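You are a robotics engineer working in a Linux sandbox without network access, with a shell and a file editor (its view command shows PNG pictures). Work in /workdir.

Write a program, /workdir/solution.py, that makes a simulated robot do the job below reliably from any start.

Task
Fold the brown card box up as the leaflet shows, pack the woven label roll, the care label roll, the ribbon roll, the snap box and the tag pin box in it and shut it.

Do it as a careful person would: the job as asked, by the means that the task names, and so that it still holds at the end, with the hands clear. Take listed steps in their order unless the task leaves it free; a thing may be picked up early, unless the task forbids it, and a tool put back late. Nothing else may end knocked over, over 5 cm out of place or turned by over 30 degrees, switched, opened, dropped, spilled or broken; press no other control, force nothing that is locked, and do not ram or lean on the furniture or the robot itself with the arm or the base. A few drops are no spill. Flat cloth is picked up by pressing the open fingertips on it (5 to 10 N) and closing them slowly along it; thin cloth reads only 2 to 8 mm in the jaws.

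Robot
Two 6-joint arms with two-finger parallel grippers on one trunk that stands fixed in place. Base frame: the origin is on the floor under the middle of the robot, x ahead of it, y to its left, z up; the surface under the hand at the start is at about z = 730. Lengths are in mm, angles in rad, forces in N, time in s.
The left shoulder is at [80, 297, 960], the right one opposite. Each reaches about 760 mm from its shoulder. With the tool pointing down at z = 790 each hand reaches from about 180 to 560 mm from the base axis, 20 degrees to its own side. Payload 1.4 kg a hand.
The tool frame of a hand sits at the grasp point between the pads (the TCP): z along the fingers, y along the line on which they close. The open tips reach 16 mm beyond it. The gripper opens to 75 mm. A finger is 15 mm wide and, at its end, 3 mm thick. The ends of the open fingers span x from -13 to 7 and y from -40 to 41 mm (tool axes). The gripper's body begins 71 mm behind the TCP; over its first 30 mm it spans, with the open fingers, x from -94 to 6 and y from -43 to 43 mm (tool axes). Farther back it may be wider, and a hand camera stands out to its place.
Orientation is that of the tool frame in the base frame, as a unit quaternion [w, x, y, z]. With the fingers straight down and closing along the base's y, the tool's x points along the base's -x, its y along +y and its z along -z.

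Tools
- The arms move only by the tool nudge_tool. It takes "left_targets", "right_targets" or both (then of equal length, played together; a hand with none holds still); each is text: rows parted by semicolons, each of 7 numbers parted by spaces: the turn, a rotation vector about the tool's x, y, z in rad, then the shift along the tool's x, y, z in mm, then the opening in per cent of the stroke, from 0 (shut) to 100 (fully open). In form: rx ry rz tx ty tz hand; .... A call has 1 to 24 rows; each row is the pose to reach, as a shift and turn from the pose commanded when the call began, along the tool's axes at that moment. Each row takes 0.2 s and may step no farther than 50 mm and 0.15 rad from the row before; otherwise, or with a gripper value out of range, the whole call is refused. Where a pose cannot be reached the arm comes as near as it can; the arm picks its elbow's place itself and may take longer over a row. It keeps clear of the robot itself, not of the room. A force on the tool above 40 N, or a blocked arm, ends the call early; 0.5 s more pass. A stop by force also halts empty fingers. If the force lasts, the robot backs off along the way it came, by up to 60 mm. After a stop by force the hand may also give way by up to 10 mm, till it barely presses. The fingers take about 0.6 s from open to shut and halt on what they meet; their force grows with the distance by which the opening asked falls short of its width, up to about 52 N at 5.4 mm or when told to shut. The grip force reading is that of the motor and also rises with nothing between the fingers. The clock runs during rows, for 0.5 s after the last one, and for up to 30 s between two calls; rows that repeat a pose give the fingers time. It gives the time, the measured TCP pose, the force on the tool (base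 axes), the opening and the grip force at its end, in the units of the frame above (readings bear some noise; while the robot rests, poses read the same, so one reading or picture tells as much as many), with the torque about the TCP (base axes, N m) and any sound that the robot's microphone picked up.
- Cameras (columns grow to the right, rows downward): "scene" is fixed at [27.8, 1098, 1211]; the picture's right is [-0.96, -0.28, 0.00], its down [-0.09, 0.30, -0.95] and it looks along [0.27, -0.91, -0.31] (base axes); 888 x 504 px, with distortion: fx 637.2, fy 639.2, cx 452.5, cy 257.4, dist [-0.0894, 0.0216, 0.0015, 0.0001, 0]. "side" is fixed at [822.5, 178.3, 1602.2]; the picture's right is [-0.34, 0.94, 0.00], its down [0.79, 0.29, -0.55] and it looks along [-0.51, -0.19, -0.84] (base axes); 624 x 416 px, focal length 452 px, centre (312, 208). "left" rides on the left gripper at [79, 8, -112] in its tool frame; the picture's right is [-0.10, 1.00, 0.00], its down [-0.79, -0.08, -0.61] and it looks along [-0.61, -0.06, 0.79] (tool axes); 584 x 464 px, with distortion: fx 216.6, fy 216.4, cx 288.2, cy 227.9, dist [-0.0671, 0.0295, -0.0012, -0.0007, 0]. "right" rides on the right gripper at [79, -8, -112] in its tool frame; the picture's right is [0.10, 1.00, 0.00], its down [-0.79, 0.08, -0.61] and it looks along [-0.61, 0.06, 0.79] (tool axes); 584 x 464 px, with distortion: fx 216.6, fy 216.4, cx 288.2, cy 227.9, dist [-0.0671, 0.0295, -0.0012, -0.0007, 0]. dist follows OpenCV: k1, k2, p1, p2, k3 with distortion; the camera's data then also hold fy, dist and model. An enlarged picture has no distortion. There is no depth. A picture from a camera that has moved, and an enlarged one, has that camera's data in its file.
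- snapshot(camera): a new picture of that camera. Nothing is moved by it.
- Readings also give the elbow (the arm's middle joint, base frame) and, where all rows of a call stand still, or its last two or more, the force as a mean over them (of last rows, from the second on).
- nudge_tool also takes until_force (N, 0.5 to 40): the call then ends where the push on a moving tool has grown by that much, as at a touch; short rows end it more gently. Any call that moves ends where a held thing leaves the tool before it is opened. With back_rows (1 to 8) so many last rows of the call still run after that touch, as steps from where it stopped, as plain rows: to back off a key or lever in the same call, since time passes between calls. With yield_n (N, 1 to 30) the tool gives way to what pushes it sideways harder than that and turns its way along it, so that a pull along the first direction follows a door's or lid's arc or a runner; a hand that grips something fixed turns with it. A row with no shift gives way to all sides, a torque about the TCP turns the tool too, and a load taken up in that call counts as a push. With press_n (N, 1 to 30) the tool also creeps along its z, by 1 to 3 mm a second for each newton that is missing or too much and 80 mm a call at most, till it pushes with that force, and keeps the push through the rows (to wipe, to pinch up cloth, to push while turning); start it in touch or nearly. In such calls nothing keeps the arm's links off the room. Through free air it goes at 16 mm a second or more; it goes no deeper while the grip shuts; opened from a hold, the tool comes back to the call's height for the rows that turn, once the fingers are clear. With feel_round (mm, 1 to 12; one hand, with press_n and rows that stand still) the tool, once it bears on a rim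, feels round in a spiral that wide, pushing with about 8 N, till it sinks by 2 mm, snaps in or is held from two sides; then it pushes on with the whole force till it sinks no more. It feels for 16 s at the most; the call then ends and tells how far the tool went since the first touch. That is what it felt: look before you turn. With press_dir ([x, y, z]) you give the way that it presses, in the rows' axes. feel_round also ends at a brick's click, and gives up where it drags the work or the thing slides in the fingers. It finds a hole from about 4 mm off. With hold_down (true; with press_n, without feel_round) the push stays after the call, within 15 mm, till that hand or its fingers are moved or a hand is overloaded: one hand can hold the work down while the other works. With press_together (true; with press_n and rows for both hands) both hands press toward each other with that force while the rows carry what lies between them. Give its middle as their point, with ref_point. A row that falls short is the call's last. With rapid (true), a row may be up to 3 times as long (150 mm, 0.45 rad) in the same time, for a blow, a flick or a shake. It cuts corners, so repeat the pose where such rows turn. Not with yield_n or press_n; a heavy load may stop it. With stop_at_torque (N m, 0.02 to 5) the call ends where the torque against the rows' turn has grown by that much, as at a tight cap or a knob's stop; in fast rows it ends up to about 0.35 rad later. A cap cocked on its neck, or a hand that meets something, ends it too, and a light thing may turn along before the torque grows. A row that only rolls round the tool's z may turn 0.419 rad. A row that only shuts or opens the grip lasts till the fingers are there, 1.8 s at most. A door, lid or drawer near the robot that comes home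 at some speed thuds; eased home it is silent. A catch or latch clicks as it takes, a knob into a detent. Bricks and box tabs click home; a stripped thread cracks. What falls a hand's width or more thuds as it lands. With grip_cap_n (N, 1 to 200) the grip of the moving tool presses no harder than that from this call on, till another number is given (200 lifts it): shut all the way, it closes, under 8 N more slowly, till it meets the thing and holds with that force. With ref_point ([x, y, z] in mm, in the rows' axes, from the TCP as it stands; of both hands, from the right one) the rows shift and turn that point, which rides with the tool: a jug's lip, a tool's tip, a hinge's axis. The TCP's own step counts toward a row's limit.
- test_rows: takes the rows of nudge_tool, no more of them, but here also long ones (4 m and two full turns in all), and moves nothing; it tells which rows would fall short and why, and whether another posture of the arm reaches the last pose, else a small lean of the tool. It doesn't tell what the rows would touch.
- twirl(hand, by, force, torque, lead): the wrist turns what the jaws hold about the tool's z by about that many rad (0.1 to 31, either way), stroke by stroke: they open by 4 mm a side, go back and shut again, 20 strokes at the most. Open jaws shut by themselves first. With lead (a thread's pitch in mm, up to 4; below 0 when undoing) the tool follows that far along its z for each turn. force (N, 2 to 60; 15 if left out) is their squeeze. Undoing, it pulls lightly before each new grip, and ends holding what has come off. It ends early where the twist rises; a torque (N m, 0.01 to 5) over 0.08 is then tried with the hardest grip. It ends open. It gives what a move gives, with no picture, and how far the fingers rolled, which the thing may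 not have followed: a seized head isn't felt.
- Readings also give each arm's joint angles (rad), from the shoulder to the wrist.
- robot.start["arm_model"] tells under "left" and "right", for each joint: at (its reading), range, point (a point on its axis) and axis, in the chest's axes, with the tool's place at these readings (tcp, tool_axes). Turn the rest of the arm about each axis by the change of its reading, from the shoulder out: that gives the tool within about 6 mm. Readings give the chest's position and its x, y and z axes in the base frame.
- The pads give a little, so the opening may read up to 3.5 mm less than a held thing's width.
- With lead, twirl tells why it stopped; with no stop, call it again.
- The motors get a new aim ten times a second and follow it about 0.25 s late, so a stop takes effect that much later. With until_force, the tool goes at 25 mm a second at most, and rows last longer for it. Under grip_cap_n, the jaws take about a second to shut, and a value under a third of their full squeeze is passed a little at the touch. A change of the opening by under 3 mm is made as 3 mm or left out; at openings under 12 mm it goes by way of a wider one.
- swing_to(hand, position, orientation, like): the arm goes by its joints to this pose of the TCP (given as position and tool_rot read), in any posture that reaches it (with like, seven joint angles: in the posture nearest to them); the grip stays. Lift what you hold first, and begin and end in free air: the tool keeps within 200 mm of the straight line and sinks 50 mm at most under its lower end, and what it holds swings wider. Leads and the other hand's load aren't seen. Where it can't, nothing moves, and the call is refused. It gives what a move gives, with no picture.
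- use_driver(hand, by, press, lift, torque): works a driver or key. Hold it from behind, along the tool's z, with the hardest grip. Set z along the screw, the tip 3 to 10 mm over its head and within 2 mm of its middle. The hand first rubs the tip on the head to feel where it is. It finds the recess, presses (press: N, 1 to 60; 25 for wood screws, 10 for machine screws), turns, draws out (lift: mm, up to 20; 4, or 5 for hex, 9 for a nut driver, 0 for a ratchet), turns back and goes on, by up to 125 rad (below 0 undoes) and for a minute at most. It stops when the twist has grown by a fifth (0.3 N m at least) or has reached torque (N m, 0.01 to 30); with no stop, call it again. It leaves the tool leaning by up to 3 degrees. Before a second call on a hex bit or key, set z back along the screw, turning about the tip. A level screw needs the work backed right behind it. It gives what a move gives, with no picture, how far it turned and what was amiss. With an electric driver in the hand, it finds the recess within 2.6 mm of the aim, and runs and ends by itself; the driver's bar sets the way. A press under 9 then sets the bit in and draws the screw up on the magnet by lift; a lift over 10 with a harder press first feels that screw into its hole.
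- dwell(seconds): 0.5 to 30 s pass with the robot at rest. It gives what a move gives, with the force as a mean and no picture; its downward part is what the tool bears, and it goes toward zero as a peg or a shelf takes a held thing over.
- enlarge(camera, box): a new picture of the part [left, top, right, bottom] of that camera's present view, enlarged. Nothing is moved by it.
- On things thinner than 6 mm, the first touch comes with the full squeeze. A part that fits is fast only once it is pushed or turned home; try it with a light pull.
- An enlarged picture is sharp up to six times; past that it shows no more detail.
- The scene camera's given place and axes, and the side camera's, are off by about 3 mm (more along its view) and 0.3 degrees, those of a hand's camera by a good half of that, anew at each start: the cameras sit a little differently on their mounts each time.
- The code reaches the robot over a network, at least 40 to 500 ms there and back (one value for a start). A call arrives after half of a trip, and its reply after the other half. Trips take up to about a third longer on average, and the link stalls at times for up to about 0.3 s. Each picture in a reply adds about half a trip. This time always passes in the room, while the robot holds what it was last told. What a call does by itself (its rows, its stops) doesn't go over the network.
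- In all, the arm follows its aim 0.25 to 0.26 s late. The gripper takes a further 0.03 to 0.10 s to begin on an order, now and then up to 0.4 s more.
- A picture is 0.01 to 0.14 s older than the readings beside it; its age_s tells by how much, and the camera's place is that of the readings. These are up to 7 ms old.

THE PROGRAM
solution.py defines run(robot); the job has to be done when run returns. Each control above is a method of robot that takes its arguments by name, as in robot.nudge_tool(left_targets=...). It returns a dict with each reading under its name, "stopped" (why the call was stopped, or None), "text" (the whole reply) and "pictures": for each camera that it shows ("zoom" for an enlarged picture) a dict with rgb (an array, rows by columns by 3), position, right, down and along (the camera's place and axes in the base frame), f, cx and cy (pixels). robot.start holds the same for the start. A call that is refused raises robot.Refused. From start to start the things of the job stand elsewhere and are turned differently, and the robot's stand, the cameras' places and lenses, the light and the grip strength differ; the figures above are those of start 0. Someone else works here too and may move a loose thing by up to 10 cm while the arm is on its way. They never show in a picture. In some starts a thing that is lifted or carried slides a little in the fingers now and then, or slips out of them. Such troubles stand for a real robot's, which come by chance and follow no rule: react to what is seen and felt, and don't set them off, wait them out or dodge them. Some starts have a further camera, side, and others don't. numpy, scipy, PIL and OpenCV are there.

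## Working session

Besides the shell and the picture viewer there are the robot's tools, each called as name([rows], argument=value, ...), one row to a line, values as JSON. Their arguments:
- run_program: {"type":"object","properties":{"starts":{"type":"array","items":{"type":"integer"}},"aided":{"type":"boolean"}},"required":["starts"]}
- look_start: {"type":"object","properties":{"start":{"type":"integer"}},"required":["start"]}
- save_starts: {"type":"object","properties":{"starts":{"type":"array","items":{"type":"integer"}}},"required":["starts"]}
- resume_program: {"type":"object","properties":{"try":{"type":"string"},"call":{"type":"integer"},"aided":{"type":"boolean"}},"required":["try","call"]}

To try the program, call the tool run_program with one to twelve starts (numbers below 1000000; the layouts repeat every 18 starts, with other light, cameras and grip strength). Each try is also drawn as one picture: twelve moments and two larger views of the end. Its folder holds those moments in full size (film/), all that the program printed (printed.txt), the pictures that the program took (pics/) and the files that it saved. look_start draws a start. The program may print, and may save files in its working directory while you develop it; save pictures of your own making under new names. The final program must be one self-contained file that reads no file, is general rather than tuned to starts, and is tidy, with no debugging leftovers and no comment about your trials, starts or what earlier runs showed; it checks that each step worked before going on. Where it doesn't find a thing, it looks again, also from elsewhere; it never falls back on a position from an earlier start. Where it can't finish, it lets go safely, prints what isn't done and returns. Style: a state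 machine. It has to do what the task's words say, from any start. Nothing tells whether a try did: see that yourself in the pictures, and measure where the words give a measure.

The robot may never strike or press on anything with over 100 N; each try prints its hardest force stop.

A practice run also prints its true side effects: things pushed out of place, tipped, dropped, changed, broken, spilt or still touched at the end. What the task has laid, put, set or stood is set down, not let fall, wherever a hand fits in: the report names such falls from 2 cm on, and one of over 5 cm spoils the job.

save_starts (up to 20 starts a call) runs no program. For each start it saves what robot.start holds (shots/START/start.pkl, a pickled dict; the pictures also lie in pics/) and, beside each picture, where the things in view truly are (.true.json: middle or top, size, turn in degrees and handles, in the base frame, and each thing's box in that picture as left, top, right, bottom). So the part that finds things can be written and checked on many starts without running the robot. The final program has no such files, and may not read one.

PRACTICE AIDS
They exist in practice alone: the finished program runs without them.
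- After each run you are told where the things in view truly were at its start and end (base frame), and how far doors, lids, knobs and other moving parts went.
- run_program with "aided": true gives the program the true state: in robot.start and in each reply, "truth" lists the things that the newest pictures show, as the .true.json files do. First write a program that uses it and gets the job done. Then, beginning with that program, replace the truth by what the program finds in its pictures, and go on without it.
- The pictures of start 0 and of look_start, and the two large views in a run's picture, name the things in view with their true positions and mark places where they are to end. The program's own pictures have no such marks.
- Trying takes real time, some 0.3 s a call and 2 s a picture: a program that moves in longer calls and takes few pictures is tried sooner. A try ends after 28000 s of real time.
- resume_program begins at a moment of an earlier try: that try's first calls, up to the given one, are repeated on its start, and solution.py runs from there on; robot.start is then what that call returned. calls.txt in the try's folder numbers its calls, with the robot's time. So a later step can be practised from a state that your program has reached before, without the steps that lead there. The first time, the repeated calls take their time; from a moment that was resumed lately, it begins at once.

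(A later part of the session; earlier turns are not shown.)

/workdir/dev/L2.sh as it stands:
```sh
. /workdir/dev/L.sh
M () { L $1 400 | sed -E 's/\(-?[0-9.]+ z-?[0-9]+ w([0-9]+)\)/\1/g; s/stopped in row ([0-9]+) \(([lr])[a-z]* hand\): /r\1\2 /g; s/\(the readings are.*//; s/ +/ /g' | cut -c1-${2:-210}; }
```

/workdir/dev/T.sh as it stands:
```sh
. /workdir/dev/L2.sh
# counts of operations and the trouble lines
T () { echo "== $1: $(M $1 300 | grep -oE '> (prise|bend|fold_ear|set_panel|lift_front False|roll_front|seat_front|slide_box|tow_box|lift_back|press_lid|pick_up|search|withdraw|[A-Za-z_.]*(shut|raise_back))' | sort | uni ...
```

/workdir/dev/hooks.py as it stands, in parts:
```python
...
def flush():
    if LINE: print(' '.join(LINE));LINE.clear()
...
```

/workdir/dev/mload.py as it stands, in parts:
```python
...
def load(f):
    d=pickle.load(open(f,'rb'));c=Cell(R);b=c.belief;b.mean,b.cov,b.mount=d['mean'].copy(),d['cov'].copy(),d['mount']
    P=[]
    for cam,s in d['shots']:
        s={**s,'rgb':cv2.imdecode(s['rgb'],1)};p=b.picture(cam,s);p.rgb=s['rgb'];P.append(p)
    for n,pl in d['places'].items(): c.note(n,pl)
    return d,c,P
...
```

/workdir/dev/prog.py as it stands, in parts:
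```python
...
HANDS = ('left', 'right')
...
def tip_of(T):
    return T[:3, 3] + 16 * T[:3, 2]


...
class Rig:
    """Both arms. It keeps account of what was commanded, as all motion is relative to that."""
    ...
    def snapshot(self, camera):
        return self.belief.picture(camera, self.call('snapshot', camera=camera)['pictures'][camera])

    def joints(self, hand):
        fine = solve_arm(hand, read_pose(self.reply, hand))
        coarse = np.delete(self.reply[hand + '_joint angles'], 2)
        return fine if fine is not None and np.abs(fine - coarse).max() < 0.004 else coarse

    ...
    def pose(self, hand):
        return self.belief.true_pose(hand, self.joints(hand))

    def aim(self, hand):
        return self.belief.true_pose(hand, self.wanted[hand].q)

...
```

View /workdir/runs/140_start102/film.png

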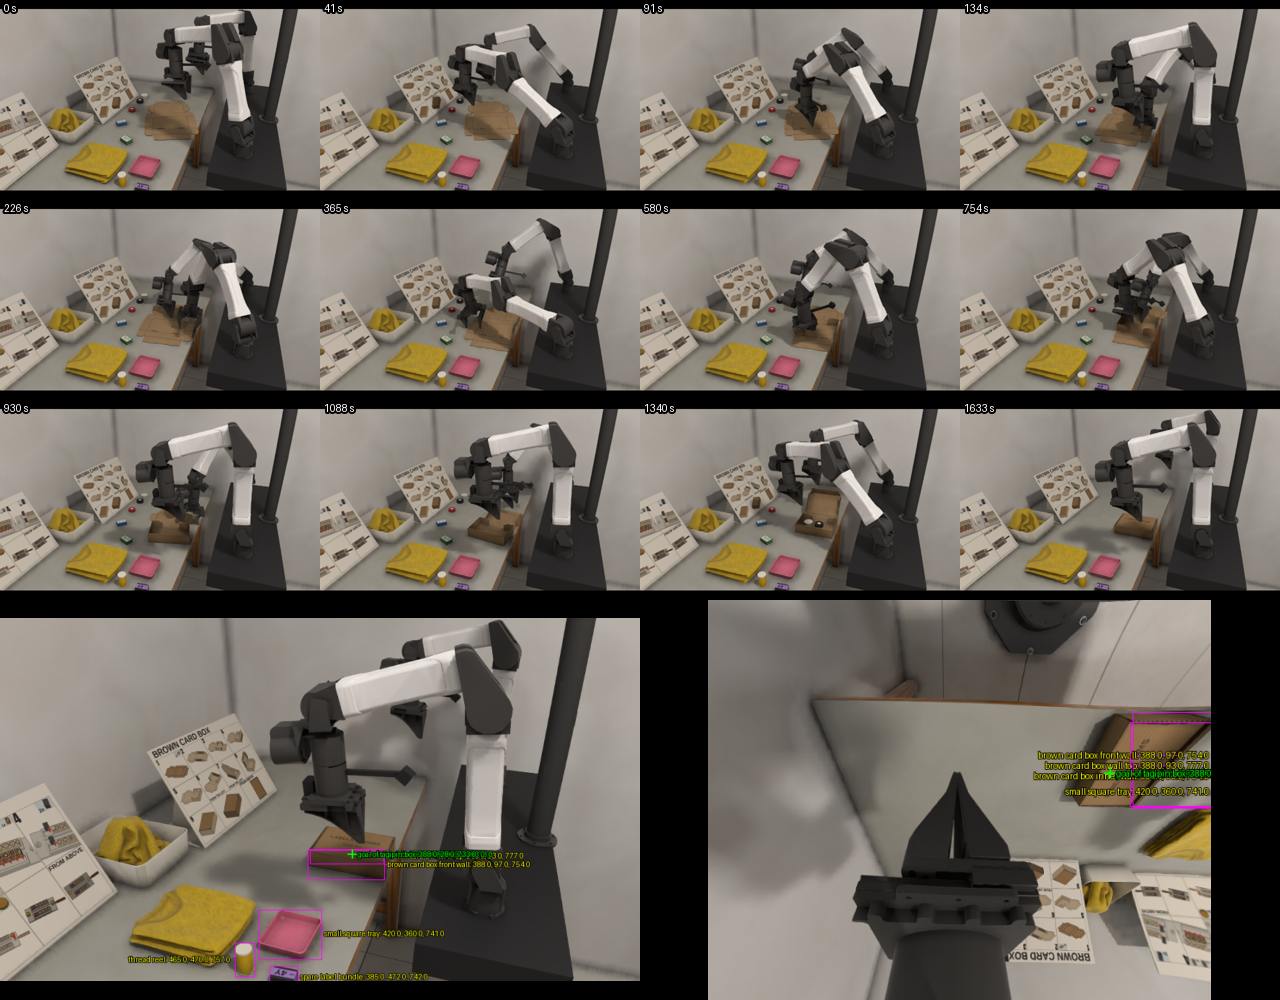

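```bash
cd /workdir; cp -r src v/src18b; . dev/T.sh; M runs/140_start102 260 | sed -n 1,60p | grep -n -A3 -B6 "STOP@200" ; grep -E "^ *(19[0-9]|20[0-3])[ :.]" runs/140_start102/calls.txt | cut -c1-200; ls runs/140_start102/pics | sed -n 60,90p | tr '\n' ' '
```

```text
9-[147]> slide_box L s25 ((0,-140),left,0,0,9) R s25 ((0,200),right,0,0,9) gap154 LOOK@151 0.973 (0.973) [-6 9.1 1.4] 379,44,-173 
10-> prise left side L s25 (48,0,1,0) LOOK@163 0.974 (0.974) 75 75 63 63 62 75 61 61 60 = True
11-[175]> bend left side 170 L s6 (25,-0.15,1,0.2) R s25 gap33 LOOK@178 1.01 (0.537,1.01) 
12-sides: the left hand cannot reach 
13-> withdraw 383,45,-173 ls=5/4 lfe=1/1 lbe=2/1
14-[184]> prise left side L s25 (48,0,1,0) LOOK@187 0.97 (0.97) 75 74 63 62 62 74 58 58 57 = True
15:[199]> bend left side 170 L s6 (25,-0.15,1,0.2) R s25 gap33 STOP@200 r19l the force
16-sides: stopped: r19l the force on the tool passed its limit at 40 N 
17-> withdraw 381,46,-173 ls=7/6 lfe=1/1 lbe=3/1
18-[208]> prise left side L s25 (48,0,1,0) LOOK@211 0.958 (0.958) 75 75 62 58 57 75 53 53 52 = True
190 333.7 s nudge_tool
191 335.3 s nudge_tool
192 337.0 s nudge_tool
193 338.2 s nudge_tool
194 340.2 s nudge_tool
195 342.9 s nudge_tool
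196 344.8 s nudge_tool
197 346.0 s nudge_tool
198 348.0 s nudge_tool
199 350.5 s nudge_tool
200 359.1 s nudge_tool
201 360.2 s nudge_tool
202 363.2 s nudge_tool
203 364.1 s swing_to
070_right.png 074_left.json 074_left.png 075_right.json 075_right.png 079_left.json 079_left.png 080_right.json 080_right.png 088_left.json 088_left.png 089_right.json 089_right.png 092_left.json 092_left.png 093_right.json 093_right.png 102_left.json 102_left.png 103_right.json 103_right.png 107_right.json 107_right.png 125_right.json 125_right.png 138_left.json 138_left.png 139_right.json 139_right.png 143_left.json 143_left.png 
```

```bash
cd /workdir; . dev/T.sh; M runs/140_start110 260 | grep -A4 -B4 "STOP@158"; M runs/140_start109 260 | grep -A4 -B3 "STOP@454"; M runs/140_start103 260 | grep -A4 -B3 "STOP@111"; grep -E "^ *(15[3-9]|160)[ :.]" runs/140_start110/calls.txt | cut -c1-200
```

```text
> prise left side L s25 (48,0,1,0) 75 75 65 64 64 75 64 64 63 = True
[107]> bend left side 170 L s12 (25,-0.15,1,0.2) R s25 gap32 378,47,-173 ls=83/83 lfe=-10/-10 lbe=-10/-10
[124]> fold_ear left back ear 161 R s25 (R,0.4,21.6) L s25 gap45 377,46,-173 ls=70/71 lfe=-9/-10 lbe=86/85
[139]> fold_ear right back ear 161 R s25 (R,0.4,24.1) L s25 gap37 379,45,-174 rs=78 rfe=-13/-13 rbe=95/94
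[153]> fold_ear left front ear 158 L s25 (R,0,15.5) R s25 gap87 STOP@158 r3l the force 
ears: stopped: r3l the force on the tool passed its limit at 40 N 
> withdraw 378,45,-174 ls=75 lfe=-7/-7 lbe=84/85
[167]> fold_ear left back ear 161 R s25 (R,0.8,13.2) L s25 gap32 378,46,-173 ls=70/70 lfe=-7/-7 lbe=86/85
[182]> fold_ear left front ear 158 L s25 (R,0.8,15.1) R s25 gap46 379,46,-173 ls=69/69 lfe=86/87 lbe=86/85
> prise left wing R s24 (-13,0,-1,0) 75 75 57 56 55 74 55 53 52 = True
[415]> bend left wing 170 R s25 (-26,0.3,-1,0.12) L s18 gap23 387,90,176 lw=97/98
[432]> prise flap R s25 (0,0,-1,0) 75 74 61 57 56 75 57 57 55 = True
[447]> bend flap 125 R s25 (55,-0.15,-1,0.2) L s25 gap27 STOP@454 r17l the force
cover: stopped: r17l the force on the tool passed its limit at 40 N 
> withdraw 378,90,181 flap=10/6
[463]> prise flap R s25 (0,0,-1,0) 75 74 64 54 47 75 55 46 41 = True
[478]> bend flap 125 R s25 (25,0,-1,0.2) L s8 gap25 376,85,181 flap=57/61
[89]hold ribbon roll spot (right,37,0.785) s14
> pick_up (ribbon roll,right,37,0.785) ITEM@92 rr 2.05 [-10 3] 0 ITEM@94 rr 1.94 [-14 1] 0
> set_down way n12 zmax34 s25 to [588 -101 730]
[105]> slide_box L s16 ((-55,-140),left,0,0,9) R s25 ((0,200),right,0,0,9) gap63 LOOK@109 0.978 (0.978) [-9.9 -2.6 -0.9] STOP@111 r18l the force
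sides: stopped: r18l the force on the tool passed its limit at 40 N 
> withdraw 367,4,-171 
[120]> slide_box L s25 ((0,-140),left,0,0,9) R s25 ((0,200),right,0,0,9) gap163 LOOK@124 0.994 (0.994) [-9 -4.1 -0.8] 399,28,-176 
> prise right side L s25 (0,0,-1,0) LOOK@134 1.02 (1.02) 75 74 60 58 57 75 59 58 57 = True
153 313.0 s snapshot
154 322.3 s nudge_tool
155 323.4 s nudge_tool
156 323.8 s snapshot
157 327.4 s nudge_tool
158 328.8 s nudge_tool
159 330.2 s nudge_tool
160 333.3 s nudge_tool
```

```bash
cd /workdir; cat > dev/x_stop.py <<'EOF'
_c2=Rig.call
def call2(s,name,**a):
    r=_c2(s,name,**a)
    if r.get('stopped') and 'held' not in str(r['stopped']):
        flush();print(r['text'][:900].replace('\n',' | '))
        for h in HANDS: print(h,'tip',tip_of(s.pose(h)).round(),'want',tip_of(s.aim(h)).round(),'q',s.joints(h).round(2),'wq',s.wanted[h].q.round(2),'ax',s.pose(h)[:3,2].round(2),s.pose(h)[:3,0].round(2))
        for c in('scene','left','right'): s.robot.snapshot(camera=c)
        raise Stop
    return r
Rig.call=call2
EOF
python3 build.py dev calls=206 resume=/workdir/runs/140_start102/s0199.pkl extra=x_stop.py
```

```text
3585 lines; long: []
```

resume_program(try="140_start102", call=199, aided=true)

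```text
start 102: the program ran to its end; ended at 370 s after 9 calls; force stops 0; side effects: none; picture: runs/141_start102/film.png
truly, at the start (base frame, mm): brown card box middle [439.0, -25.0, 731.0], turned -158.0 degrees; woven label roll middle [709.0, -210.0, 739.0], turned -125.0 degrees; brown card box inside top [440.0, -27.0, 733.0], turned -158.0 degrees; care label roll middle [714.0, -290.0, 740.0], turned -98.0 degrees; ribbon roll middle [704.0, -82.0, 738.0], turned 87.0 degrees; snap box middle [688.0, 78.0, 740.0], turned -137.0 degrees; tag pin box middle [585.0, 214.0, 740.0], turned 155.0 degrees; brown card box inner wall middle [387.0, 105.0, 731.0], turned to 0.0 degrees (shut 90.0, open 0.0); brown card box wall top middle [396.0, 82.0, 731.0], turned to -0.0 degrees (shut 90.0, open 0.0); brown card box right back ear middle [361.0, -152.0, 731.0], turned to 0.0 degrees (shut 90.0, open 0.0); brown card box right front ear middle [294.0, 16.0, 731.0], turned to -0.0 degrees (shut 90.0, open 0.0); brown card box front wall middle [406.0, 58.0, 731.0], turned to -0.0 degrees (shut 90.0, open 0.0); brown card box right side middle [328.0, -70.0, 731.0], turned to 0.0 degrees (shut 90.0, open 0.0); brown card box right lid wing middle [403.0, -229.0, 731.0], turned to 0.0 degrees (shut 90.0, open 0.0); brown card box left front ear middle [515.0, 104.0, 731.0], turned to -0.0 degrees (shut 90.0, open 0.0); brown card box back wall middle [472.0, -108.0, 731.0], turned to -0.0 degrees (shut 90.0, open 0.0)
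truly, at the end (base frame, mm): brown card box middle [389.0, 38.0, 731.0], turned -175.0 degrees; woven label roll middle [709.0, -210.0, 739.0], turned -125.0 degrees; brown card box inside top [389.0, 36.0, 733.0], turned -175.0 degrees; care label roll middle [714.0, -290.0, 740.0], turned -98.0 degrees; ribbon roll middle [704.0, -82.0, 738.0], turned 87.0 degrees; snap box middle [688.0, 78.0, 740.0], turned -137.0 degrees; tag pin box middle [585.0, 214.0, 740.0], turned 155.0 degrees; brown card box left front ear middle [500.0, 138.0, 734.0], turned to 0.7 degrees (shut 90.0, open 0.0); brown card box left back ear middle [514.0, -41.0, 734.0], turned to 1.0 degrees (shut 90.0, open 0.0); brown card box back wall middle [396.0, -51.0, 732.0], turned to 0.0 degrees (shut 90.0, open 0.0); brown card box left lid wing middle [511.0, -129.0, 732.0], turned to 0.5 degrees (shut 90.0, open 0.0); brown card box lid middle [403.0, -135.0, 732.0], turned to -0.0 degrees (shut 90.0, open 0.0); brown card box wall top middle [380.0, 152.0, 732.0], turned to -0.1 degrees (shut 90.0, open 0.0); brown card box inner wall middle [378.0, 178.0, 732.0], turned to 0.1 degrees (shut 90.0, open 0.0); brown card box front wall middle [382.0, 127.0, 732.0], turned to 0.2 degrees (shut 90.0, open 0.0); brown card box left side middle [507.0, 47.0, 734.0], turned to 5.8 degrees (shut 90.0, open 0.0)
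truly, parts that move: brown card box inner wall turns from 90 (shut) to 0 (open) degrees: 0 at the start, 0 to 0.2 on the way, 0.1 at the end; brown card box wall top turns from 90 (shut) to 0 (open) degrees: -0 at the start, -0.1 to 0.2 on the way, -0.1 at the end; brown card box right back ear turns from 90 (shut) to 0 (open) degrees: 0 at the start, -26.7 to 1.1 on the way, -12.4 at the end; brown card box right front ear turns from 90 (shut) to 0 (open) degrees: -0 at the start, -26.5 to 1 on the way, -12.2 at the end; brown card box front wall turns from 90 (shut) to 0 (open) degrees: -0 at the start, -0.1 to 0.2 on the way, 0.2 at the end; brown card box right side turns from 90 (shut) to 0 (open) degrees: 0 at the start, 0 to 148.8 on the way, 83.2 at the end; brown card box right lid wing turns from 90 (shut) to 0 (open) degrees: 0 at the start, 0 to 0.4 on the way, 0.4 at the end; brown card box left front ear turns from 90 (shut) to 0 (open) degrees: -0 at the start, -0 to 0.9 on the way, 0.7 at the end
```

```bash
cd /workdir; cut -c1-1200 runs/141_start102/printed.txt | head -12; ls runs/141_start102/pics
```

```text
[199]
> bend left side 170 L s6 (25,-0.15,1,0.2) R s25 ([390 -51 746 z 0.1 0.6],20.6) gap33 LOOK@202 1.04 (0.657,1.04) [4.1 2.4 1. ]
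sides: the left hand cannot reach [506.  81. 762.]
> withdraw
  @208  1.00 383,45,-174 [-6.1  7.4  1.3] ls=5/6 lfe=2/1 lbe=2/1
[208]
stopped at 208
                                                                                                                                                                                                                                                                                                                                                                                                                                                                                                                                                                                                                                                                                                                                                                                                                                                                                                                                                                                                                                                                                                                                                                                                                                                
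238_left.json
238_left.png
244_left.json
244_left.png
245_right.json
245_right.png
```

```bash
cd /workdir; . dev/T.sh; M runs/140_start102 150 | sed -n 5,45p; echo; M runs/140_start100 150 | grep -A12 -B4 "LOOK@143"
```

```text
> prise right side R s25 (0,0,1,0) LOOK@88 1.01 (1.01) 75 75 60 60 59 75 57 56 55 = True
[100]> bend right side 170 R s25 (25,-0.15,1,0.12) L s23 gap31 444,23,-172 rs=7 rfe=3/1 rbe=1/0
[115]> prise right side L s25 (-25,0,-1,0) LOOK@118 1.02 (1.02) 75 75 61 61 60 75 60 60 59 = True
[130]> bend right side 170 L s25 (-25,0.15,-1,0.12) R s17 gap31 LOOK@133 0.868 (0.868) 437,26,-172 rs=84/84 rfe=-12/-12 rbe=-13/-12
[147]> slide_box L s25 ((0,-140),left,0,0,9) R s25 ((0,200),right,0,0,9) gap154 LOOK@151 0.973 (0.973) [-6 9.1 1.4] 379,44,-173 
> prise left side L s25 (48,0,1,0) LOOK@163 0.974 (0.974) 75 75 63 63 62 75 61 61 60 = True
[175]> bend left side 170 L s6 (25,-0.15,1,0.2) R s25 gap33 LOOK@178 1.01 (0.537,1.01) 
sides: the left hand cannot reach 
> withdraw 383,45,-173 ls=5/4 lfe=1/1 lbe=2/1
[184]> prise left side L s25 (48,0,1,0) LOOK@187 0.97 (0.97) 75 74 63 62 62 74 58 58 57 = True
[199]> bend left side 170 L s6 (25,-0.15,1,0.2) R s25 gap33 STOP@200 r19l the force
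sides: stopped: r19l the force on the tool passed its limit at 40 N 
> withdraw 381,46,-173 ls=7/6 lfe=1/1 lbe=3/1
[208]> prise left side L s25 (48,0,1,0) LOOK@211 0.958 (0.958) 75 75 62 58 57 75 53 53 52 = True
[223]> bend left side 170 L s6 (25,-0.15,1,0.2) R s25 gap33 379,47,-172 ls=82/82 lfe=-6/-7 lbe=-7/-7
[240]> bend left side 170 L s18 (25,0,1,0.12) R s25 gap30 LOOK@243 0.967 (0.967) 379,46,-172 ls=88/88 lfe=-14/-14 lbe=-14/-14
[253]> fold_ear left back ear 161 R s22 (R,0,22) L s25 gap53 LOOK@256 1.01 (1.01) 378,46,-172 ls=74/74 lfe=-14/-14 lbe=86/86
[268]> fold_ear right back ear 161 R s17 (R,0.4,14.6) L s25 gap34 LOOK@271 0.861 (0.861) 378,47,-172 rs=75 rfe=-13/-12 rbe=96/97
[283]> fold_ear left front ear 158 L s25 (R,0,15.5) R s25 gap78 LOOK@286 0.958 (0.958) 378,44,-172 ls=71 lfe=84/86 lbe=85/86
[298]> fold_ear left back ear 161 R s25 (R,0.8,12.2) L s25 gap45 LOOK@301 1 (1) 378,45,-172 ls=74/74 lfe=84/86 lbe=87/87
[313]> slide_box L s25 ((0,-140),left,0,0,9) R s25 ((0,200),right,0,0,9) gap179 LOOK@317 0.976 (0.976) [-7.2 6.2 1.7] 388,45,-175 
> fold_ear right front ear 158 L s25 (R,0.4,23.5) R s25 gap38 LOOK@330 0.939 (0.939) 387,45,-175 [-8.7 7.3 2 ] rs=74 rfe=87/87 rbe=96/97
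[342]> set_panel right side 95 R s25 (0,0.25,-1,0) LOOK@345 0.99 (0.99) 385,42,-175 rs=85
[352]> set_panel left side 95 L s25 (25,0.5,-1,0) LOOK@355 0.977 (0.977) 388,38,-176 ls=88/88
[362]> slide_box L s25 ((0,-140),left,0,0,9) R s25 ((0,200),right,0,0,9) gap150 LOOK@366 0.986 (0.986) [-7.4 5.5 1.3] 376,15,-176 
> lift_front False L s25 (0,0,1,0) R s25 gap35 LOOK@376 1 (1) 
> lift_front True L s25 (0,0,1,0) R s19 gap34 LOOK@385 0.985 (0.985) 377,17,-175 front=1/1 top=-0/-0 inner=-0/-0
[399]> lift_front False L s25 (0,0,1,0) R s25 gap66 LOOK@402 0.992 (0.992) 
> lift_front True L s25 (-15,0,1,0) R s19 gap35 LOOK@411 1.03 (1.03) 379,19,-175 front=45/45 top=1/5 inner=4/1
[425]> roll_front L s25 (-15,0,1,0) R s13 gap21 LOOK@428 0.95 (0.95) STOP@437 r3l the held t @443 heard: click, click 379,20,-176 rs=90/90 front=89/89
> seat_front L s25 (0,0,1) LOOK@455 0.995 (0.995) [-7.4 5 2 ] 380,20,-176 front=88/89 top=88/90 inner=91/89
[463]> tow_box L s25 (0,0,-1,0) LOOK@466 0.977 (0.977) [-6.3 4.6 2.2] 395,103,-165 
> prise right wing R s25 (0,0,1,0) LOOK@479 1.02 (1.02) 74 74 58 58 56 75 57 56 54 = True
[491]> bend right wing 170 R s25 (26,0,-1,0.2) L s8 gap46 LOOK@495 0.992 (0.992) 391,102,-165 [-8.7 7.9 2 ] rw=98/97
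[509]> tow_box L s25 (0,0,-1,0) LOOK@512 0.966 (0.966) [-8 7.8 2.2] 385,94,-183 
> prise left wing R s25 (-26,0,-1,0) LOOK@525 1 (1) 74 74 58 58 57 75 58 58 55 = True
[537]> bend left wing 170 R s13 (-26,0.15,1,0.2) L s24 gap32 LOOK@541 1 (1) 392,89,-185 lw=97/97
[556]> prise flap R s25 (-25,0,-1,0) LOOK@559 0.916 (0.916) 75 74 61 60 59 75 60 60 57 = True
[571]> bend flap 125 R s25 (55,-0.15,-1,0.2) L s17 gap23 LOOK@574 0.982 (0.982) 388,88,-184 flap=49/52
[587]> bend flap 125 R s25 (55,-0.15,-1,0.12) L s16 gap33 LOOK@590 1.02 (1.02) 387,88,-184 [-9.9 9.2 2 ] flap=62/66
[600]> tow_box L s25 (0,0,-1,0) LOOK@603 0.929 (0.929) [-8.4 7.8 2 ] 380,28,-176 

> prise right side R s25 (0,0,1,0) LOOK@85 0.982 (0.982) 75 74 66 66 64 75 63 63 61 = True
[97]> bend right side 170 R s25 (25,-0.15,1,0.2) L s13 gap32 450,19,186 rs=83/83 rfe=-11/-12 rbe=-12/-12
[114]> slide_box L s25 ((0,-140),left,0,0,9) R s25 ((0,200),right,0,0,9) gap154 LOOK@118 0.977 (0.977) [-8.6 0.5 0.1] 379,46,186 
> prise left side L s24 (48,0,1,0) LOOK@128 0.976 (0.976) 75 75 66 66 65 74 64 64 63 = True
[140]> bend left side 170 L s11 (25,-0.15,1,0.2) R s25 gap29 LOOK@143 0.992 (0.58,0.992) 
sides: the left hand cannot reach 
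> withdraw 384,47,186 ls=5/4 lfe=1/1 lbe=1/0
[149]> prise left side L s25 (48,-0.07,1,0) LOOK@152 0.954 (0.954) 74 74 65 65 63 75 61 60 59 = True
[164]> bend left side 170 L s11 (25,-0.15,1,0.12) R s25 gap29 LOOK@167 1.01 (1.01) @180 0.86 381,52,188 ls=87/84 lfe=-2/-11 lbe=-10/-11
[180]> fold_ear left back ear 161 R s25 (R,0,25.9) L s25 gap44 376,52,189 ls=68/68 lfe=-11/-11 lbe=74/74
[195]> fold_ear left back ear 161 R s25 (R,0.4,13.3) L s25 gap43 LOOK@198 1 (1) 376,52,189 ls=72/72 lfe=-11/-11 lbe=71/70
[210]> fold_ear left back ear 161 R s25 (R,0.4,14.7) L s25 gap27 LOOK@213 0.993 (0.993) 376,52,189 ls=71/72 lfe=-10/-11 lbe=92/91
[225]> fold_ear right back ear 161 R s25 (R,0,23.4) L s25 gap39 LOOK@228 0.865 (0.865) 376,52,189 rs=74 rfe=-12/-12 rbe=91/92
[240]> fold_ear left front ear 158 L s25 (R,0.8,15.4) R s25 gap40 LOOK@243 0.974 (0.974) 376,51,189 ls=71/71 lfe=79/80 lbe=92/91
[255]> fold_ear left front ear 158 L s25 (R,0.4,11.5) R s25 gap41 LOOK@258 1 (1) 376,50,189 ls=73 lfe=87/88 lbe=91/91
[270]> slide_box L s25 ((0,-140),left,0,0,9) R s25 ((0,200),right,0,0,9) gap171 LOOK@274 0.958 (0.958) [-8.4 0.6 0.3] 389,47,185 
> fold_ear right front ear 158 L s18 (R,0.4,24.5) R s25 gap43 LOOK@284 0.963 (0.963) 389,47,185 rs=72 rfe=90/91 rbe=92/91
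```

```bash
cd /workdir; python3 - <<'EOF'
import pickle,glob,re,sys
from collections import defaultdict
mx=defaultdict(list)
for r in sorted(glob.glob('runs/140_*')+glob.glob('runs/131_*')):
    f=sorted(glob.glob(r+'/s[0-9]*.pkl'))[-1];d=pickle.load(open(f,'rb'))
    for k,v in d['tries'].items(): mx[k].append(v)
for k,v in sorted(mx.items()): print(k,sorted(v,reverse=True)[:12])
EOF
```

```text
draw the care label roll nearer [1]
draw the ribbon roll nearer [1, 1]
draw the tag pin box nearer [1, 1, 1]
find the box and the items [2, 1, 1, 1, 1, 1, 1, 1, 1, 1, 1, 1]
fold the flap [4, 4, 4, 3, 3, 3, 3, 3, 3, 3, 3, 3]
fold the left back ear [4, 3, 3, 3, 3, 3, 3, 3, 2, 2, 2, 2]
fold the left front ear [2, 2, 2, 1, 1, 1, 1, 1, 1, 1, 1, 1]
fold the left side [7, 4, 4, 3, 3, 3, 2, 2, 2, 2, 2, 2]
fold the left wing [4, 4, 3, 3, 3, 3, 2, 2, 2, 2, 2, 2]
fold the right back ear [2, 2, 2, 1, 1, 1, 1, 1, 1, 1, 1, 1]
fold the right front ear [2, 1, 1, 1, 1, 1, 1, 1, 1, 1, 1, 1]
fold the right side [4, 3, 3, 2, 2, 2, 2, 2, 2, 2, 2, 2]
fold the right wing [3, 2, 2, 2, 2, 2, 2, 2, 2, 2, 2, 2]
get past cover [2, 1, 1, 1, 1]
get past ears [1, 1]
get past pack [3, 2, 2, 2, 2, 1, 1, 1, 1]
get past sides [2, 1, 1, 1]
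lock the front wall [14, 4, 4, 4, 3, 3, 3, 3, 3, 3, 2, 2]
move the care label roll aside [1, 1, 1, 1, 1, 1, 1, 1, 1]
move the ribbon roll aside [1, 1, 1, 1, 1, 1, 1, 1, 1, 1]
move the snap box aside [1, 1, 1, 1, 1, 1, 1, 1, 1]
move the tag pin box aside [1, 1]
move the woven label roll aside [1, 1, 1, 1, 1, 1, 1, 1, 1]
pack the care label roll [2, 2, 2, 2, 2, 1, 1, 1, 1, 1, 1, 1]
pack the ribbon roll [3, 3, 3, 2, 2, 2, 2, 2, 1, 1, 1, 1]
pack the snap box [3, 3, 2, 2, 2, 2, 2, 2, 2, 1, 1, 1]
pack the tag pin box [3, 3, 3, 3, 3, 2, 2, 2, 2, 2, 2, 2]
pack the woven label roll [3, 2, 2, 1, 1, 1, 1, 1, 1, 1, 1, 1]
raise the back wall [2, 2, 2, 2, 2, 2, 2, 2, 2, 2, 2, 2]
right the left side to within 5.5 degrees [1, 1, 1, 1, 1, 1, 1, 1, 1, 1, 1, 1]
right the right side to within 10 degrees [3]
right the right side to within 26 degrees [1]
right the right side to within 5.5 degrees [1, 1, 1, 1, 1, 1, 1, 1, 1, 1, 1, 1]
seat the front wall [2, 1, 1, 1, 1, 1, 1, 1, 1, 1, 1, 1]
shut the lid [1, 1, 1, 1, 1, 1, 1, 1, 1, 1, 1, 1]
```

```bash
cd /workdir; python3 build.py dev calls=160 resume=/workdir/runs/140_start110/s0153.pkl extra=x_stop.py
```

```text
3585 lines; long: []
```

resume_program(try="140_start110", call=153, aided=true)

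```text
start 110: the program ran to its end; ended at 343 s after 15 calls; force stops 0; side effects: none; picture: runs/142_start110/film.png
truly, at the start (base frame, mm): brown card box middle [383.0, 56.0, 731.0], turned 179.0 degrees; woven label roll middle [649.0, -163.0, 739.0], turned -44.0 degrees; brown card box inside top [383.0, 54.0, 733.0], turned 179.0 degrees; care label roll middle [672.0, -25.0, 740.0], turned 43.0 degrees; ribbon roll middle [595.0, 93.0, 738.0], turned 7.0 degrees; snap box middle [587.0, 339.0, 740.0], turned -136.0 degrees; tag pin box middle [645.0, 163.0, 740.0], turned 81.0 degrees; brown card box lid middle [379.0, -117.0, 731.0], turned to -0.0 degrees (shut 90.0, open 0.0); brown card box lid flap middle [377.0, -197.0, 731.0], turned to 0.0 degrees (shut 90.0, open 0.0); brown card box inner wall middle [386.0, 197.0, 731.0], turned to 0.0 degrees (shut 90.0, open 0.0); brown card box wall top middle [386.0, 171.0, 731.0], turned to -0.0 degrees (shut 90.0, open 0.0); brown card box right front ear middle [266.0, 151.0, 731.0], turned to -0.0 degrees (shut 90.0, open 0.0); brown card box right lid wing middle [270.0, -117.0, 731.0], turned to 0.0 degrees (shut 90.0, open 0.0); brown card box front wall middle [385.0, 145.0, 731.0], turned to -0.0 degrees (shut 90.0, open 0.0); brown card box back wall middle [381.0, -33.0, 731.0], turned to -0.0 degrees (shut 90.0, open 0.0); brown card box left lid wing middle [487.0, -122.0, 731.0], turned to 0.0 degrees (shut 90.0, open 0.0)
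truly, at the end (base frame, mm): brown card box middle [378.0, 44.0, 732.0], turned -174.0 degrees; woven label roll middle [649.0, -163.0, 739.0], turned -44.0 degrees; brown card box inside top [378.0, 42.0, 733.0], turned -174.0 degrees; care label roll middle [672.0, -25.0, 740.0], turned 43.0 degrees; ribbon roll middle [595.0, 93.0, 738.0], turned 7.0 degrees; snap box middle [587.0, 339.0, 740.0], turned -136.0 degrees; tag pin box middle [645.0, 163.0, 740.0], turned 81.0 degrees; brown card box left front ear middle [450.0, 116.0, 764.0], turned to 88.5 degrees (shut 90.0, open 0.0); brown card box left back ear middle [467.0, -13.0, 762.0], turned to 84.5 degrees (shut 90.0, open 0.0); brown card box back wall middle [387.0, -45.0, 732.0], turned to -0.1 degrees (shut 90.0, open 0.0); brown card box lid middle [396.0, -129.0, 731.0], turned to 0.1 degrees (shut 90.0, open 0.0); brown card box left lid wing middle [505.0, -120.0, 732.0], turned to 0.3 degrees (shut 90.0, open 0.0); brown card box inner wall middle [363.0, 183.0, 732.0], turned to 0.1 degrees (shut 90.0, open 0.0); brown card box wall top middle [366.0, 158.0, 732.0], turned to 0.7 degrees (shut 90.0, open 0.0); brown card box front wall middle [368.0, 132.0, 732.0], turned to 0.0 degrees (shut 90.0, open 0.0); brown card box right back ear middle [308.0, -25.0, 759.0], turned to 94.2 degrees (shut 90.0, open 0.0)
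truly, parts that move: brown card box lid turns from 90 (shut) to 0 (open) degrees: -0 at the start, -0.1 to 1.4 on the way, 0.1 at the end; brown card box lid flap turns from 90 (shut) to 0 (open) degrees: 0 at the start, 0 to 0.2 on the way, 0.2 at the end; brown card box inner wall turns from 90 (shut) to 0 (open) degrees: 0 at the start, 0 to 0.1 on the way, 0.1 at the end; brown card box wall top turns from 90 (shut) to 0 (open) degrees: -0 at the start, -0.1 to 0.7 on the way, 0.7 at the end; brown card box right front ear turns from 90 (shut) to 0 (open) degrees: -0 at the start, -26.3 to 1 on the way, -12.9 at the end; brown card box right lid wing turns from 90 (shut) to 0 (open) degrees: 0 at the start, 0 to 0.3 on the way, 0.2 at the end; brown card box front wall turns from 90 (shut) to 0 (open) degrees: -0 at the start, -0.1 to 3 on the way, 0 at the end; brown card box back wall turns from 90 (shut) to 0 (open) degrees: -0 at the start, -1.7 to 3.7 on the way, -0.1 at the end
```

```bash
cd /workdir; cut -c1-1200 runs/142_start110/printed.txt | grep -v '^ *$' | head -12; ls runs/142_start110/pics
```

```text
[153]
> fold_ear left front ear 158 L s25 (R,0,15.5) R s25 ([396 -104 749 z 0.0 0.0],0) gap87
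  @168  1.00 378,45,-174  ls=67 lfe=88/88 lbe=86/84
[168]
stopped at 168
188_right.json
188_right.png
191_left.json
191_left.png
204_left.json
204_left.png
205_right.json
205_right.png
```

```bash
cd /workdir; cat src/1_base.py
```

```text
"""Fold the brown card box, pack the three rolls and the two small boxes in it, and shut it.

Lengths are in mm, forces in N, arm angles in rad and crease angles in degrees (0 is flat).
The arms are soft, so a push is made by commanding the joints past the pose by load over stiffness.
Folded card springs back to about 0.6 of its fold, so a crease that has to stand is overfolded.
"""
import re
from collections import Counter, namedtuple
from contextlib import suppress
from functools import cached_property
from itertools import product
import cv2
import numpy as np
from scipy.spatial import KDTree
from scipy.spatial.distance import cdist
from scipy.spatial.transform import Rotation
HANDS=('left','right')
OTHER={'left':'right','right':'left'}
MIRROR={'left':-1.0,'right':1.0}
TABLE=730.0
UP=np.array([0,0,1.0])
OPEN=75.0
class Trouble(Exception):
    """A step could not go on as planned."""
class Moved(Trouble):
    """A thing is no longer where the step was planned for it."""
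"§ Geometry"
def unit(v):
    v=np.asarray(v,float);return v/np.linalg.norm(v)
def wrap(angle): return (angle+np.pi)%(2*np.pi)-np.pi
def cos_sin(degrees): return np.cos(np.radians(degrees)),np.sin(np.radians(degrees))
def rot_x(a):
    c,s=np.cos(a),np.sin(a);return np.array([[1,0,0],[0,c,-s],[0,s,c]])
def rot_y(a):
    c,s=np.cos(a),np.sin(a);return np.array([[c,0,s],[0,1,0],[-s,0,c]])
def rot_z(a):
    c,s=np.cos(a),np.sin(a);return np.array([[c,-s,0],[s,c,0],[0,0,1]])
def from_rotvec(v): return Rotation.from_rotvec(v).as_matrix()
def to_rotvec(R): return Rotation.from_matrix(R).as_rotvec()
def frame(R=np.eye(3),p=(0,0,0)):
    T=np.eye(4);T[:3,:3]=R;T[:3,3]=p;return T
def twist_frame(x): return frame(from_rotvec(x[:3]),x[3:6])
def axes_frame(y,z,p): return frame(np.stack([np.cross(y,z),y,z],1),p)
def inverse(T): return frame(T[:3,:3].T,-T[:3,:3].T@T[:3,3])
def apply(T,points): return np.asarray(points)@T[:3,:3].T+T[:3,3]
def between(A,B,t):
    turn=from_rotvec(t*to_rotvec(A[:3,:3].T@B[:3,:3]))
    return frame(A[:3,:3]@turn,A[:3,3]+t*(B[:3,3]-A[:3,3]))
def apart(A,B):
    """Distance and angle between two poses."""
    cosine=(np.trace(A[:3,:3].T@B[:3,:3])-1)/2
    return np.linalg.norm(A[:3,3]-B[:3,3]),np.arccos(np.clip(cosine,-1,1))
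def raised(T,height): return frame(p=height*UP)@T
def backed(T,distance): return T@frame(p=[0,0,-distance])
def yaw_of(T): return np.arctan2(T[1,0],T[0,0])
def tip_of(T): return T[:3,3]+16*T[:3,2]
def tool(tip,z,x):
    """The pose with the fingertips at tip, pointing along z, with the tool's x nearest to x."""
    z=unit(z);return axes_frame(unit(np.cross(z,x)),z,np.asarray(tip,float)-16*z)
def from_shoulder(hand,point): return np.array([point[0]-60,point[1]+MIRROR[hand]*300,0])
def leaning(hand,tip,out=0,side=0,roll=0):
    """A pose at tip that leans outward and sideways (as tangents) and is rolled off the arm's plane."""
    radial=unit(from_shoulder(hand,tip));across=np.cross(UP,radial)
    return tool(tip,out*radial+side*across-UP,-np.cos(roll)*radial-np.sin(roll)*across)
"§ Arm model"
JOINT_LOW=np.array([-2.583,-1.536,0.035,-1.536,0.035,-2.059])
JOINT_HIGH=np.array([3.019,2.059,3.054,1.536,3.107,2.059])
STIFFNESS=np.array([80,80,80,10,10,10.0])
FRICTION=np.array([7.3,6.5,6.5,14,13.5,13])/1000
LOAD_FRICTION=np.array([2.3,2.3,2.4,10,12,10])/1000
BIAS=np.array([0,-2,-4.5,0,1,1])/1000
SAG=np.array([0,8,0,25,25,10])/1000
UPPER_ARM,FOREARM,WRIST=264.0,252.24,74.0
FLANGE=np.array([44,0,166.3])
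def arm_chain(hand,q):
    """The tool's pose, and a point and the direction of each joint axis."""
    m=MIRROR[hand];base=np.array([60,-m*300,960.0]);swing=rot_z(m*q[0])
    shoulder=base+swing@[20,0,0]
    elbow=shoulder+swing@rot_y(q[1])@[0,0,UPPER_ARM]
    cuff=elbow+swing@rot_y(q[1]+q[2]-0.24)@[0,0,FOREARM]
    pitched=swing@rot_y(q[1]+q[2]+q[3]);wrist=cuff+pitched@[0,0,WRIST]
    R=pitched@rot_x(m*(q[4]-np.pi/2))@rot_z(m*q[5])
    axes=[m*UP,swing[:,1],swing[:,1],swing[:,1],m*pitched[:,0],m*R[:,2]]
    return frame(R,wrist+R@FLANGE),np.array([base,shoulder,elbow,cuff,wrist,wrist]),np.array(axes)
def forward(hand,q): return arm_chain(hand,q)[0]
def solve_arm(hand,T):
    """Joint angles for a tool pose, or None if it is out of reach."""
    m=MIRROR[hand];wrist=T[:3,3]-T[:3,:3]@FLANGE-[60,-m*300,960.0]
    yaw=np.arctan2(wrist[1],wrist[0]);R=rot_z(-yaw)@T[:3,:3]
    pitch=(np.arctan2(R[0,2],R[2,2])+np.pi/4)%(2*np.pi)-np.pi/4
    tilt=-np.arcsin(np.clip(R[1,2],-1,1));rest=rot_x(-tilt)@rot_y(-pitch)@R
    out=np.hypot(wrist[0],wrist[1])-20-WRIST*np.sin(pitch);up=wrist[2]-WRIST*np.cos(pitch)
    cosine=(out**2+up**2-UPPER_ARM**2-FOREARM**2)/(2*UPPER_ARM*FOREARM)
    if abs(cosine)>1: return None
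    elbow=np.arccos(cosine)
    lift=np.arctan2(out,up)-np.arctan2(FOREARM*np.sin(elbow),UPPER_ARM+FOREARM*cosine)
    roll=np.arctan2(rest[1,0],rest[0,0])
    return np.array([m*yaw,lift,elbow+0.24,pitch-lift-elbow-0.24,np.pi/2+m*tilt,m*roll])
def joint_margin(q): return -9 if q is None else min((q-JOINT_LOW).min(),(JOINT_HIGH-q).min())
def point_jacobian(hand,q,point):
    _,points,axes=arm_chain(hand,q);return np.cross(axes,point-points).T
def compliance(hand,q,point):
    """How far a point of the hand gives way, in mm per newton."""
    J=point_jacobian(hand,q,point);return J/STIFFNESS@J.T/1000
def load_torques(hand,q,wrench):
    T,points,axes=arm_chain(hand,q)
    return np.cross(axes,T[:3,3]-points)@wrench[:3]/1000+axes@wrench[3:]
def weight_torques(hand,q):
    T,points,axes=arm_chain(hand,q);torques=np.zeros(6)
    centres=[*((points[1:4]+points[2:5])/2),apply(T,[-30,0,-105])]
    for centre,mass,n in zip(centres,(1.3,1.0,0.45,0.9),(2,3,4,6)):
        torques[:n]+=(np.cross(centre-points[:n],-9.81*mass*UP)*axes[:n]).sum(1)/1000
    return torques
def read_pose(reply,hand):
    return frame(Rotation.from_quat(np.roll(reply[hand+'_tool_rot'],-1)).as_matrix(),reply[hand+'_position'])
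"§ The box and its contents"
"# The box's frame lies in the middle of its floor: x towards the right side, y towards the lid."
Panel=namedtuple('Panel','parent pivot axis outline')
def mirrored(outline): return [(-x,y) for x,y in outline[::-1]]
def symmetric(half): return half+mirrored(half)
SIDE=[(96.5,-63.5),(141.7,-63.5),(141.7,63.5),(96.5,63.5)]
FRONT_EAR=[(99.5,-63.3),(99.5,-122),(129.5,-122),(139.7,-102),(139.7,-63.3)]
BACK_EAR=[(139.7,63.3),(139.7,95),(129.5,115.5),(99.5,115.5),(99.5,63.3)]
WING=[(92.5,117.7),(99,118.5),(107,124),(115,133),(122,144),(129,158),(129,213.5),(92.5,227.7)]
INNER_HALF=[(35,-162),(37.5,-165),(69,-165),(71,-162),(91,-162),(93.5,-118.2)]
PANELS={
 'floor':Panel(None,None,None,symmetric([(96.5,-66.5),(96.5,66.5)])),
 'right side':Panel('floor',(96.5,0),(0,-1),SIDE),'left side':Panel('floor',(-96.5,0),(0,1),mirrored(SIDE)),
 'right front ear':Panel('right side',(0,-63.3),(-1,0),FRONT_EAR),'left front ear':Panel('left side',(0,-63.3),(-1,0),mirrored(FRONT_EAR)),
 'right back ear':Panel('right side',(0,63.3),(1,0),BACK_EAR),'left back ear':Panel('left side',(0,63.3),(1,0),mirrored(BACK_EAR)),
 'front':Panel('floor',(0,-66.5),(-1,0),symmetric([(98,-111.5),(98,-72),(96.5,-66.5)])),
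 'top':Panel('front',(0,-111.5),(-1,0),symmetric([(93.5,-118.2),(93.5,-111.5)])),
 'inner':Panel('top',(0,-118.2),(-1,0),symmetric(INNER_HALF)),
 'back':Panel('floor',(0,66.5),(1,0),symmetric([(96.5,66.5),(96.5,111.6)])),
 'lid':Panel('back',(0,111.6),(1,0),symmetric([(92.5,111.6),(92.5,234.6)])),
 'right wing':Panel('lid',(92.5,0),(0,-1),WING),'left wing':Panel('lid',(-92.5,0),(0,1),mirrored(WING)),
 'flap':Panel('lid',(0,234.6),(1,0),symmetric([(87,234.6),(75.5,271.3)])),
}
NAMES=list(PANELS)
CREASES=NAMES[1:]
SIDES=('right side','left side')
EARS=('right front ear','left front ear','right back ear','left back ear')
WINGS=('right wing','left wing')
FRONT_WALL=('front','top','inner')
COVER=('back','lid','flap')+WINGS
HALF_CARD=1.5
"# A roll's size is its diameter twice; slots are places for the item in the box's frame."
ROLL_SLOTS=((-56,24),(0,26),(56,24))
CARTON_SLOTS=((-38,-27),(38,-27))
Item=namedtuple('Item','size height is_round colour slots')
ITEMS={'woven label roll':Item((46,46),18,True,'black',ROLL_SLOTS),'care label roll':Item((46,46),20,True,'white',ROLL_SLOTS),'ribbon roll':Item((42,42),17,True,'red',ROLL_SLOTS),
 'snap box':Item((52,36),20,False,'blue',CARTON_SLOTS),'tag pin box':Item((52,36),20,False,'green',CARTON_SLOTS)}
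def carried_by(name):
    """Indices of a panel and of all panels that hang on it."""
    children=[n for n in CREASES if PANELS[n].parent==name]
    return [NAMES.index(name)]+[i for child in children for i in carried_by(child)]
CARRIED={name:carried_by(name) for name in NAMES}
def outline_of(name,z=0.0):
    return np.array([(x,y,z) for x,y in PANELS[name].outline])
def panel_frames(angles):
    """For each panel, the map from the flat blank to the folded box."""
    frames={'floor':np.eye(4)}
    for name in CREASES:
        parent,pivot,axis,_=PANELS[name];pivot=np.array([*pivot,0.0]);angle=np.radians(angles.get(name,0))
        R=rot_x(axis[0]*angle) if axis[0] else rot_y(axis[1]*angle)
        frames[name]=frames[parent]@frame(R,pivot-R@pivot)
    return frames
def fold_points(frames,panels,points):
    T=np.array([frames[name] for name in NAMES])[panels]
    return np.einsum('nij,nj->ni',T[:,:3,:3],points)+T[:,:3,3]
def box_frame(pose): return frame(rot_z(pose[2]),[pose[0],pose[1],TABLE+HALF_CARD])
def sample_rims(step=5.0):
    """Points round every panel: the panel's index, the point, the rim's direction and its normal."""
    rows=[]
    for index,name in enumerate(NAMES):
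        corners=outline_of(name);following=np.roll(corners,-1,0);sense=np.sign(np.cross(corners,following)[:,2].sum())
        for a,b in zip(corners,following):
            length=np.linalg.norm(b-a);along=(b-a)/length;n=int(round(length/step))
            rows+=[[index,*(a+(i+0.5)/n*(b-a)),*along,*(sense*np.cross(along,UP))] for i in range(n)]
    rows=np.array(rows);return rows[:,0].astype(int),rows[:,1:4],rows[:,4:7],rows[:,7:10]
def sample_faces(step=12.0):
    """Points all over every panel: the panel's index and the point."""
    rows=[]
    for index,name in enumerate(NAMES):
        corners=np.float32(PANELS[name].outline)
        ticks=[np.linspace(a,b,int((b-a)/step)+2) for a,b in zip(corners.min(0),corners.max(0))]
        rows+=[[index,*p,0] for p in product(*ticks) if cv2.pointPolygonTest(corners,p,True)>-1]
    rows=np.array(rows,float);return rows[:,0].astype(int),rows[:,1:]
BLANK_CORNER=np.array([-150,-170])
def paint_blank():
    """The flat blank at 1 mm a pixel, with each panel's index."""
    labels=np.full((450,300),-1,np.int16)
    for index,name in enumerate(NAMES): cv2.fillPoly(labels,[np.int32(np.round(PANELS[name].outline-BLANK_CORNER))],index)
    return labels
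def is_hidden(frames,eye,points):
    """Which points in the box's frame lie behind some panel when seen from eye."""
    T=np.array([frames[name] for name in NAMES]);local=(np.r_[[eye],points]-T[:,None,:3,3])@T[:,:3,:3]
    start,end=local[:,:1],local[:,1:];behind=(start[...,2]*end[...,2]<0)&(np.abs(end[...,2])>2.5)
    share=start[...,2:]/np.where(behind[...,None],start[...,2:]-end[...,2:],np.inf)
    x,y=np.moveaxis(np.int32(np.clip((start+share*(end-start))[...,:2]-BLANK_CORNER+0.5,0,[299,449])),-1,0)
    return(behind&(BLANK[y,x]==np.arange(len(NAMES))[:,None])).any(0)
BLANK=paint_blank()
RIM_PANEL,RIM_POINT,RIM_ALONG,RIM_NORMAL=sample_rims()
FACE_PANEL,FACE_POINT=sample_faces()
def item_outline(name,grow=0.0):
    """The item's outline about its middle, at the height of its underside."""
    item=ITEMS[name];half=np.array(item.size)/2+grow
    if item.is_round: corners=np.c_[cos_sin(np.arange(0,360,15))]
    else: corners=np.array([(1,1),(-1,1),(-1,-1),(1,-1)])
    return np.c_[corners*half,np.zeros(len(corners))]
def item_distance(name,place,points):
    """Signed distance of points from an item whose underside is centred on the frame place."""
    item=ITEMS[name];local=apply(inverse(place),points)
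    if item.is_round: side=np.hypot(local[...,0],local[...,1])-item.size[0]/2
    else:
        over=np.abs(local[...,:2])-np.array(item.size)/2
        side=np.linalg.norm(np.maximum(over,0),axis=-1)+np.minimum(over.max(-1),0)
    return np.maximum(side,local[...,2]-item.height)
```

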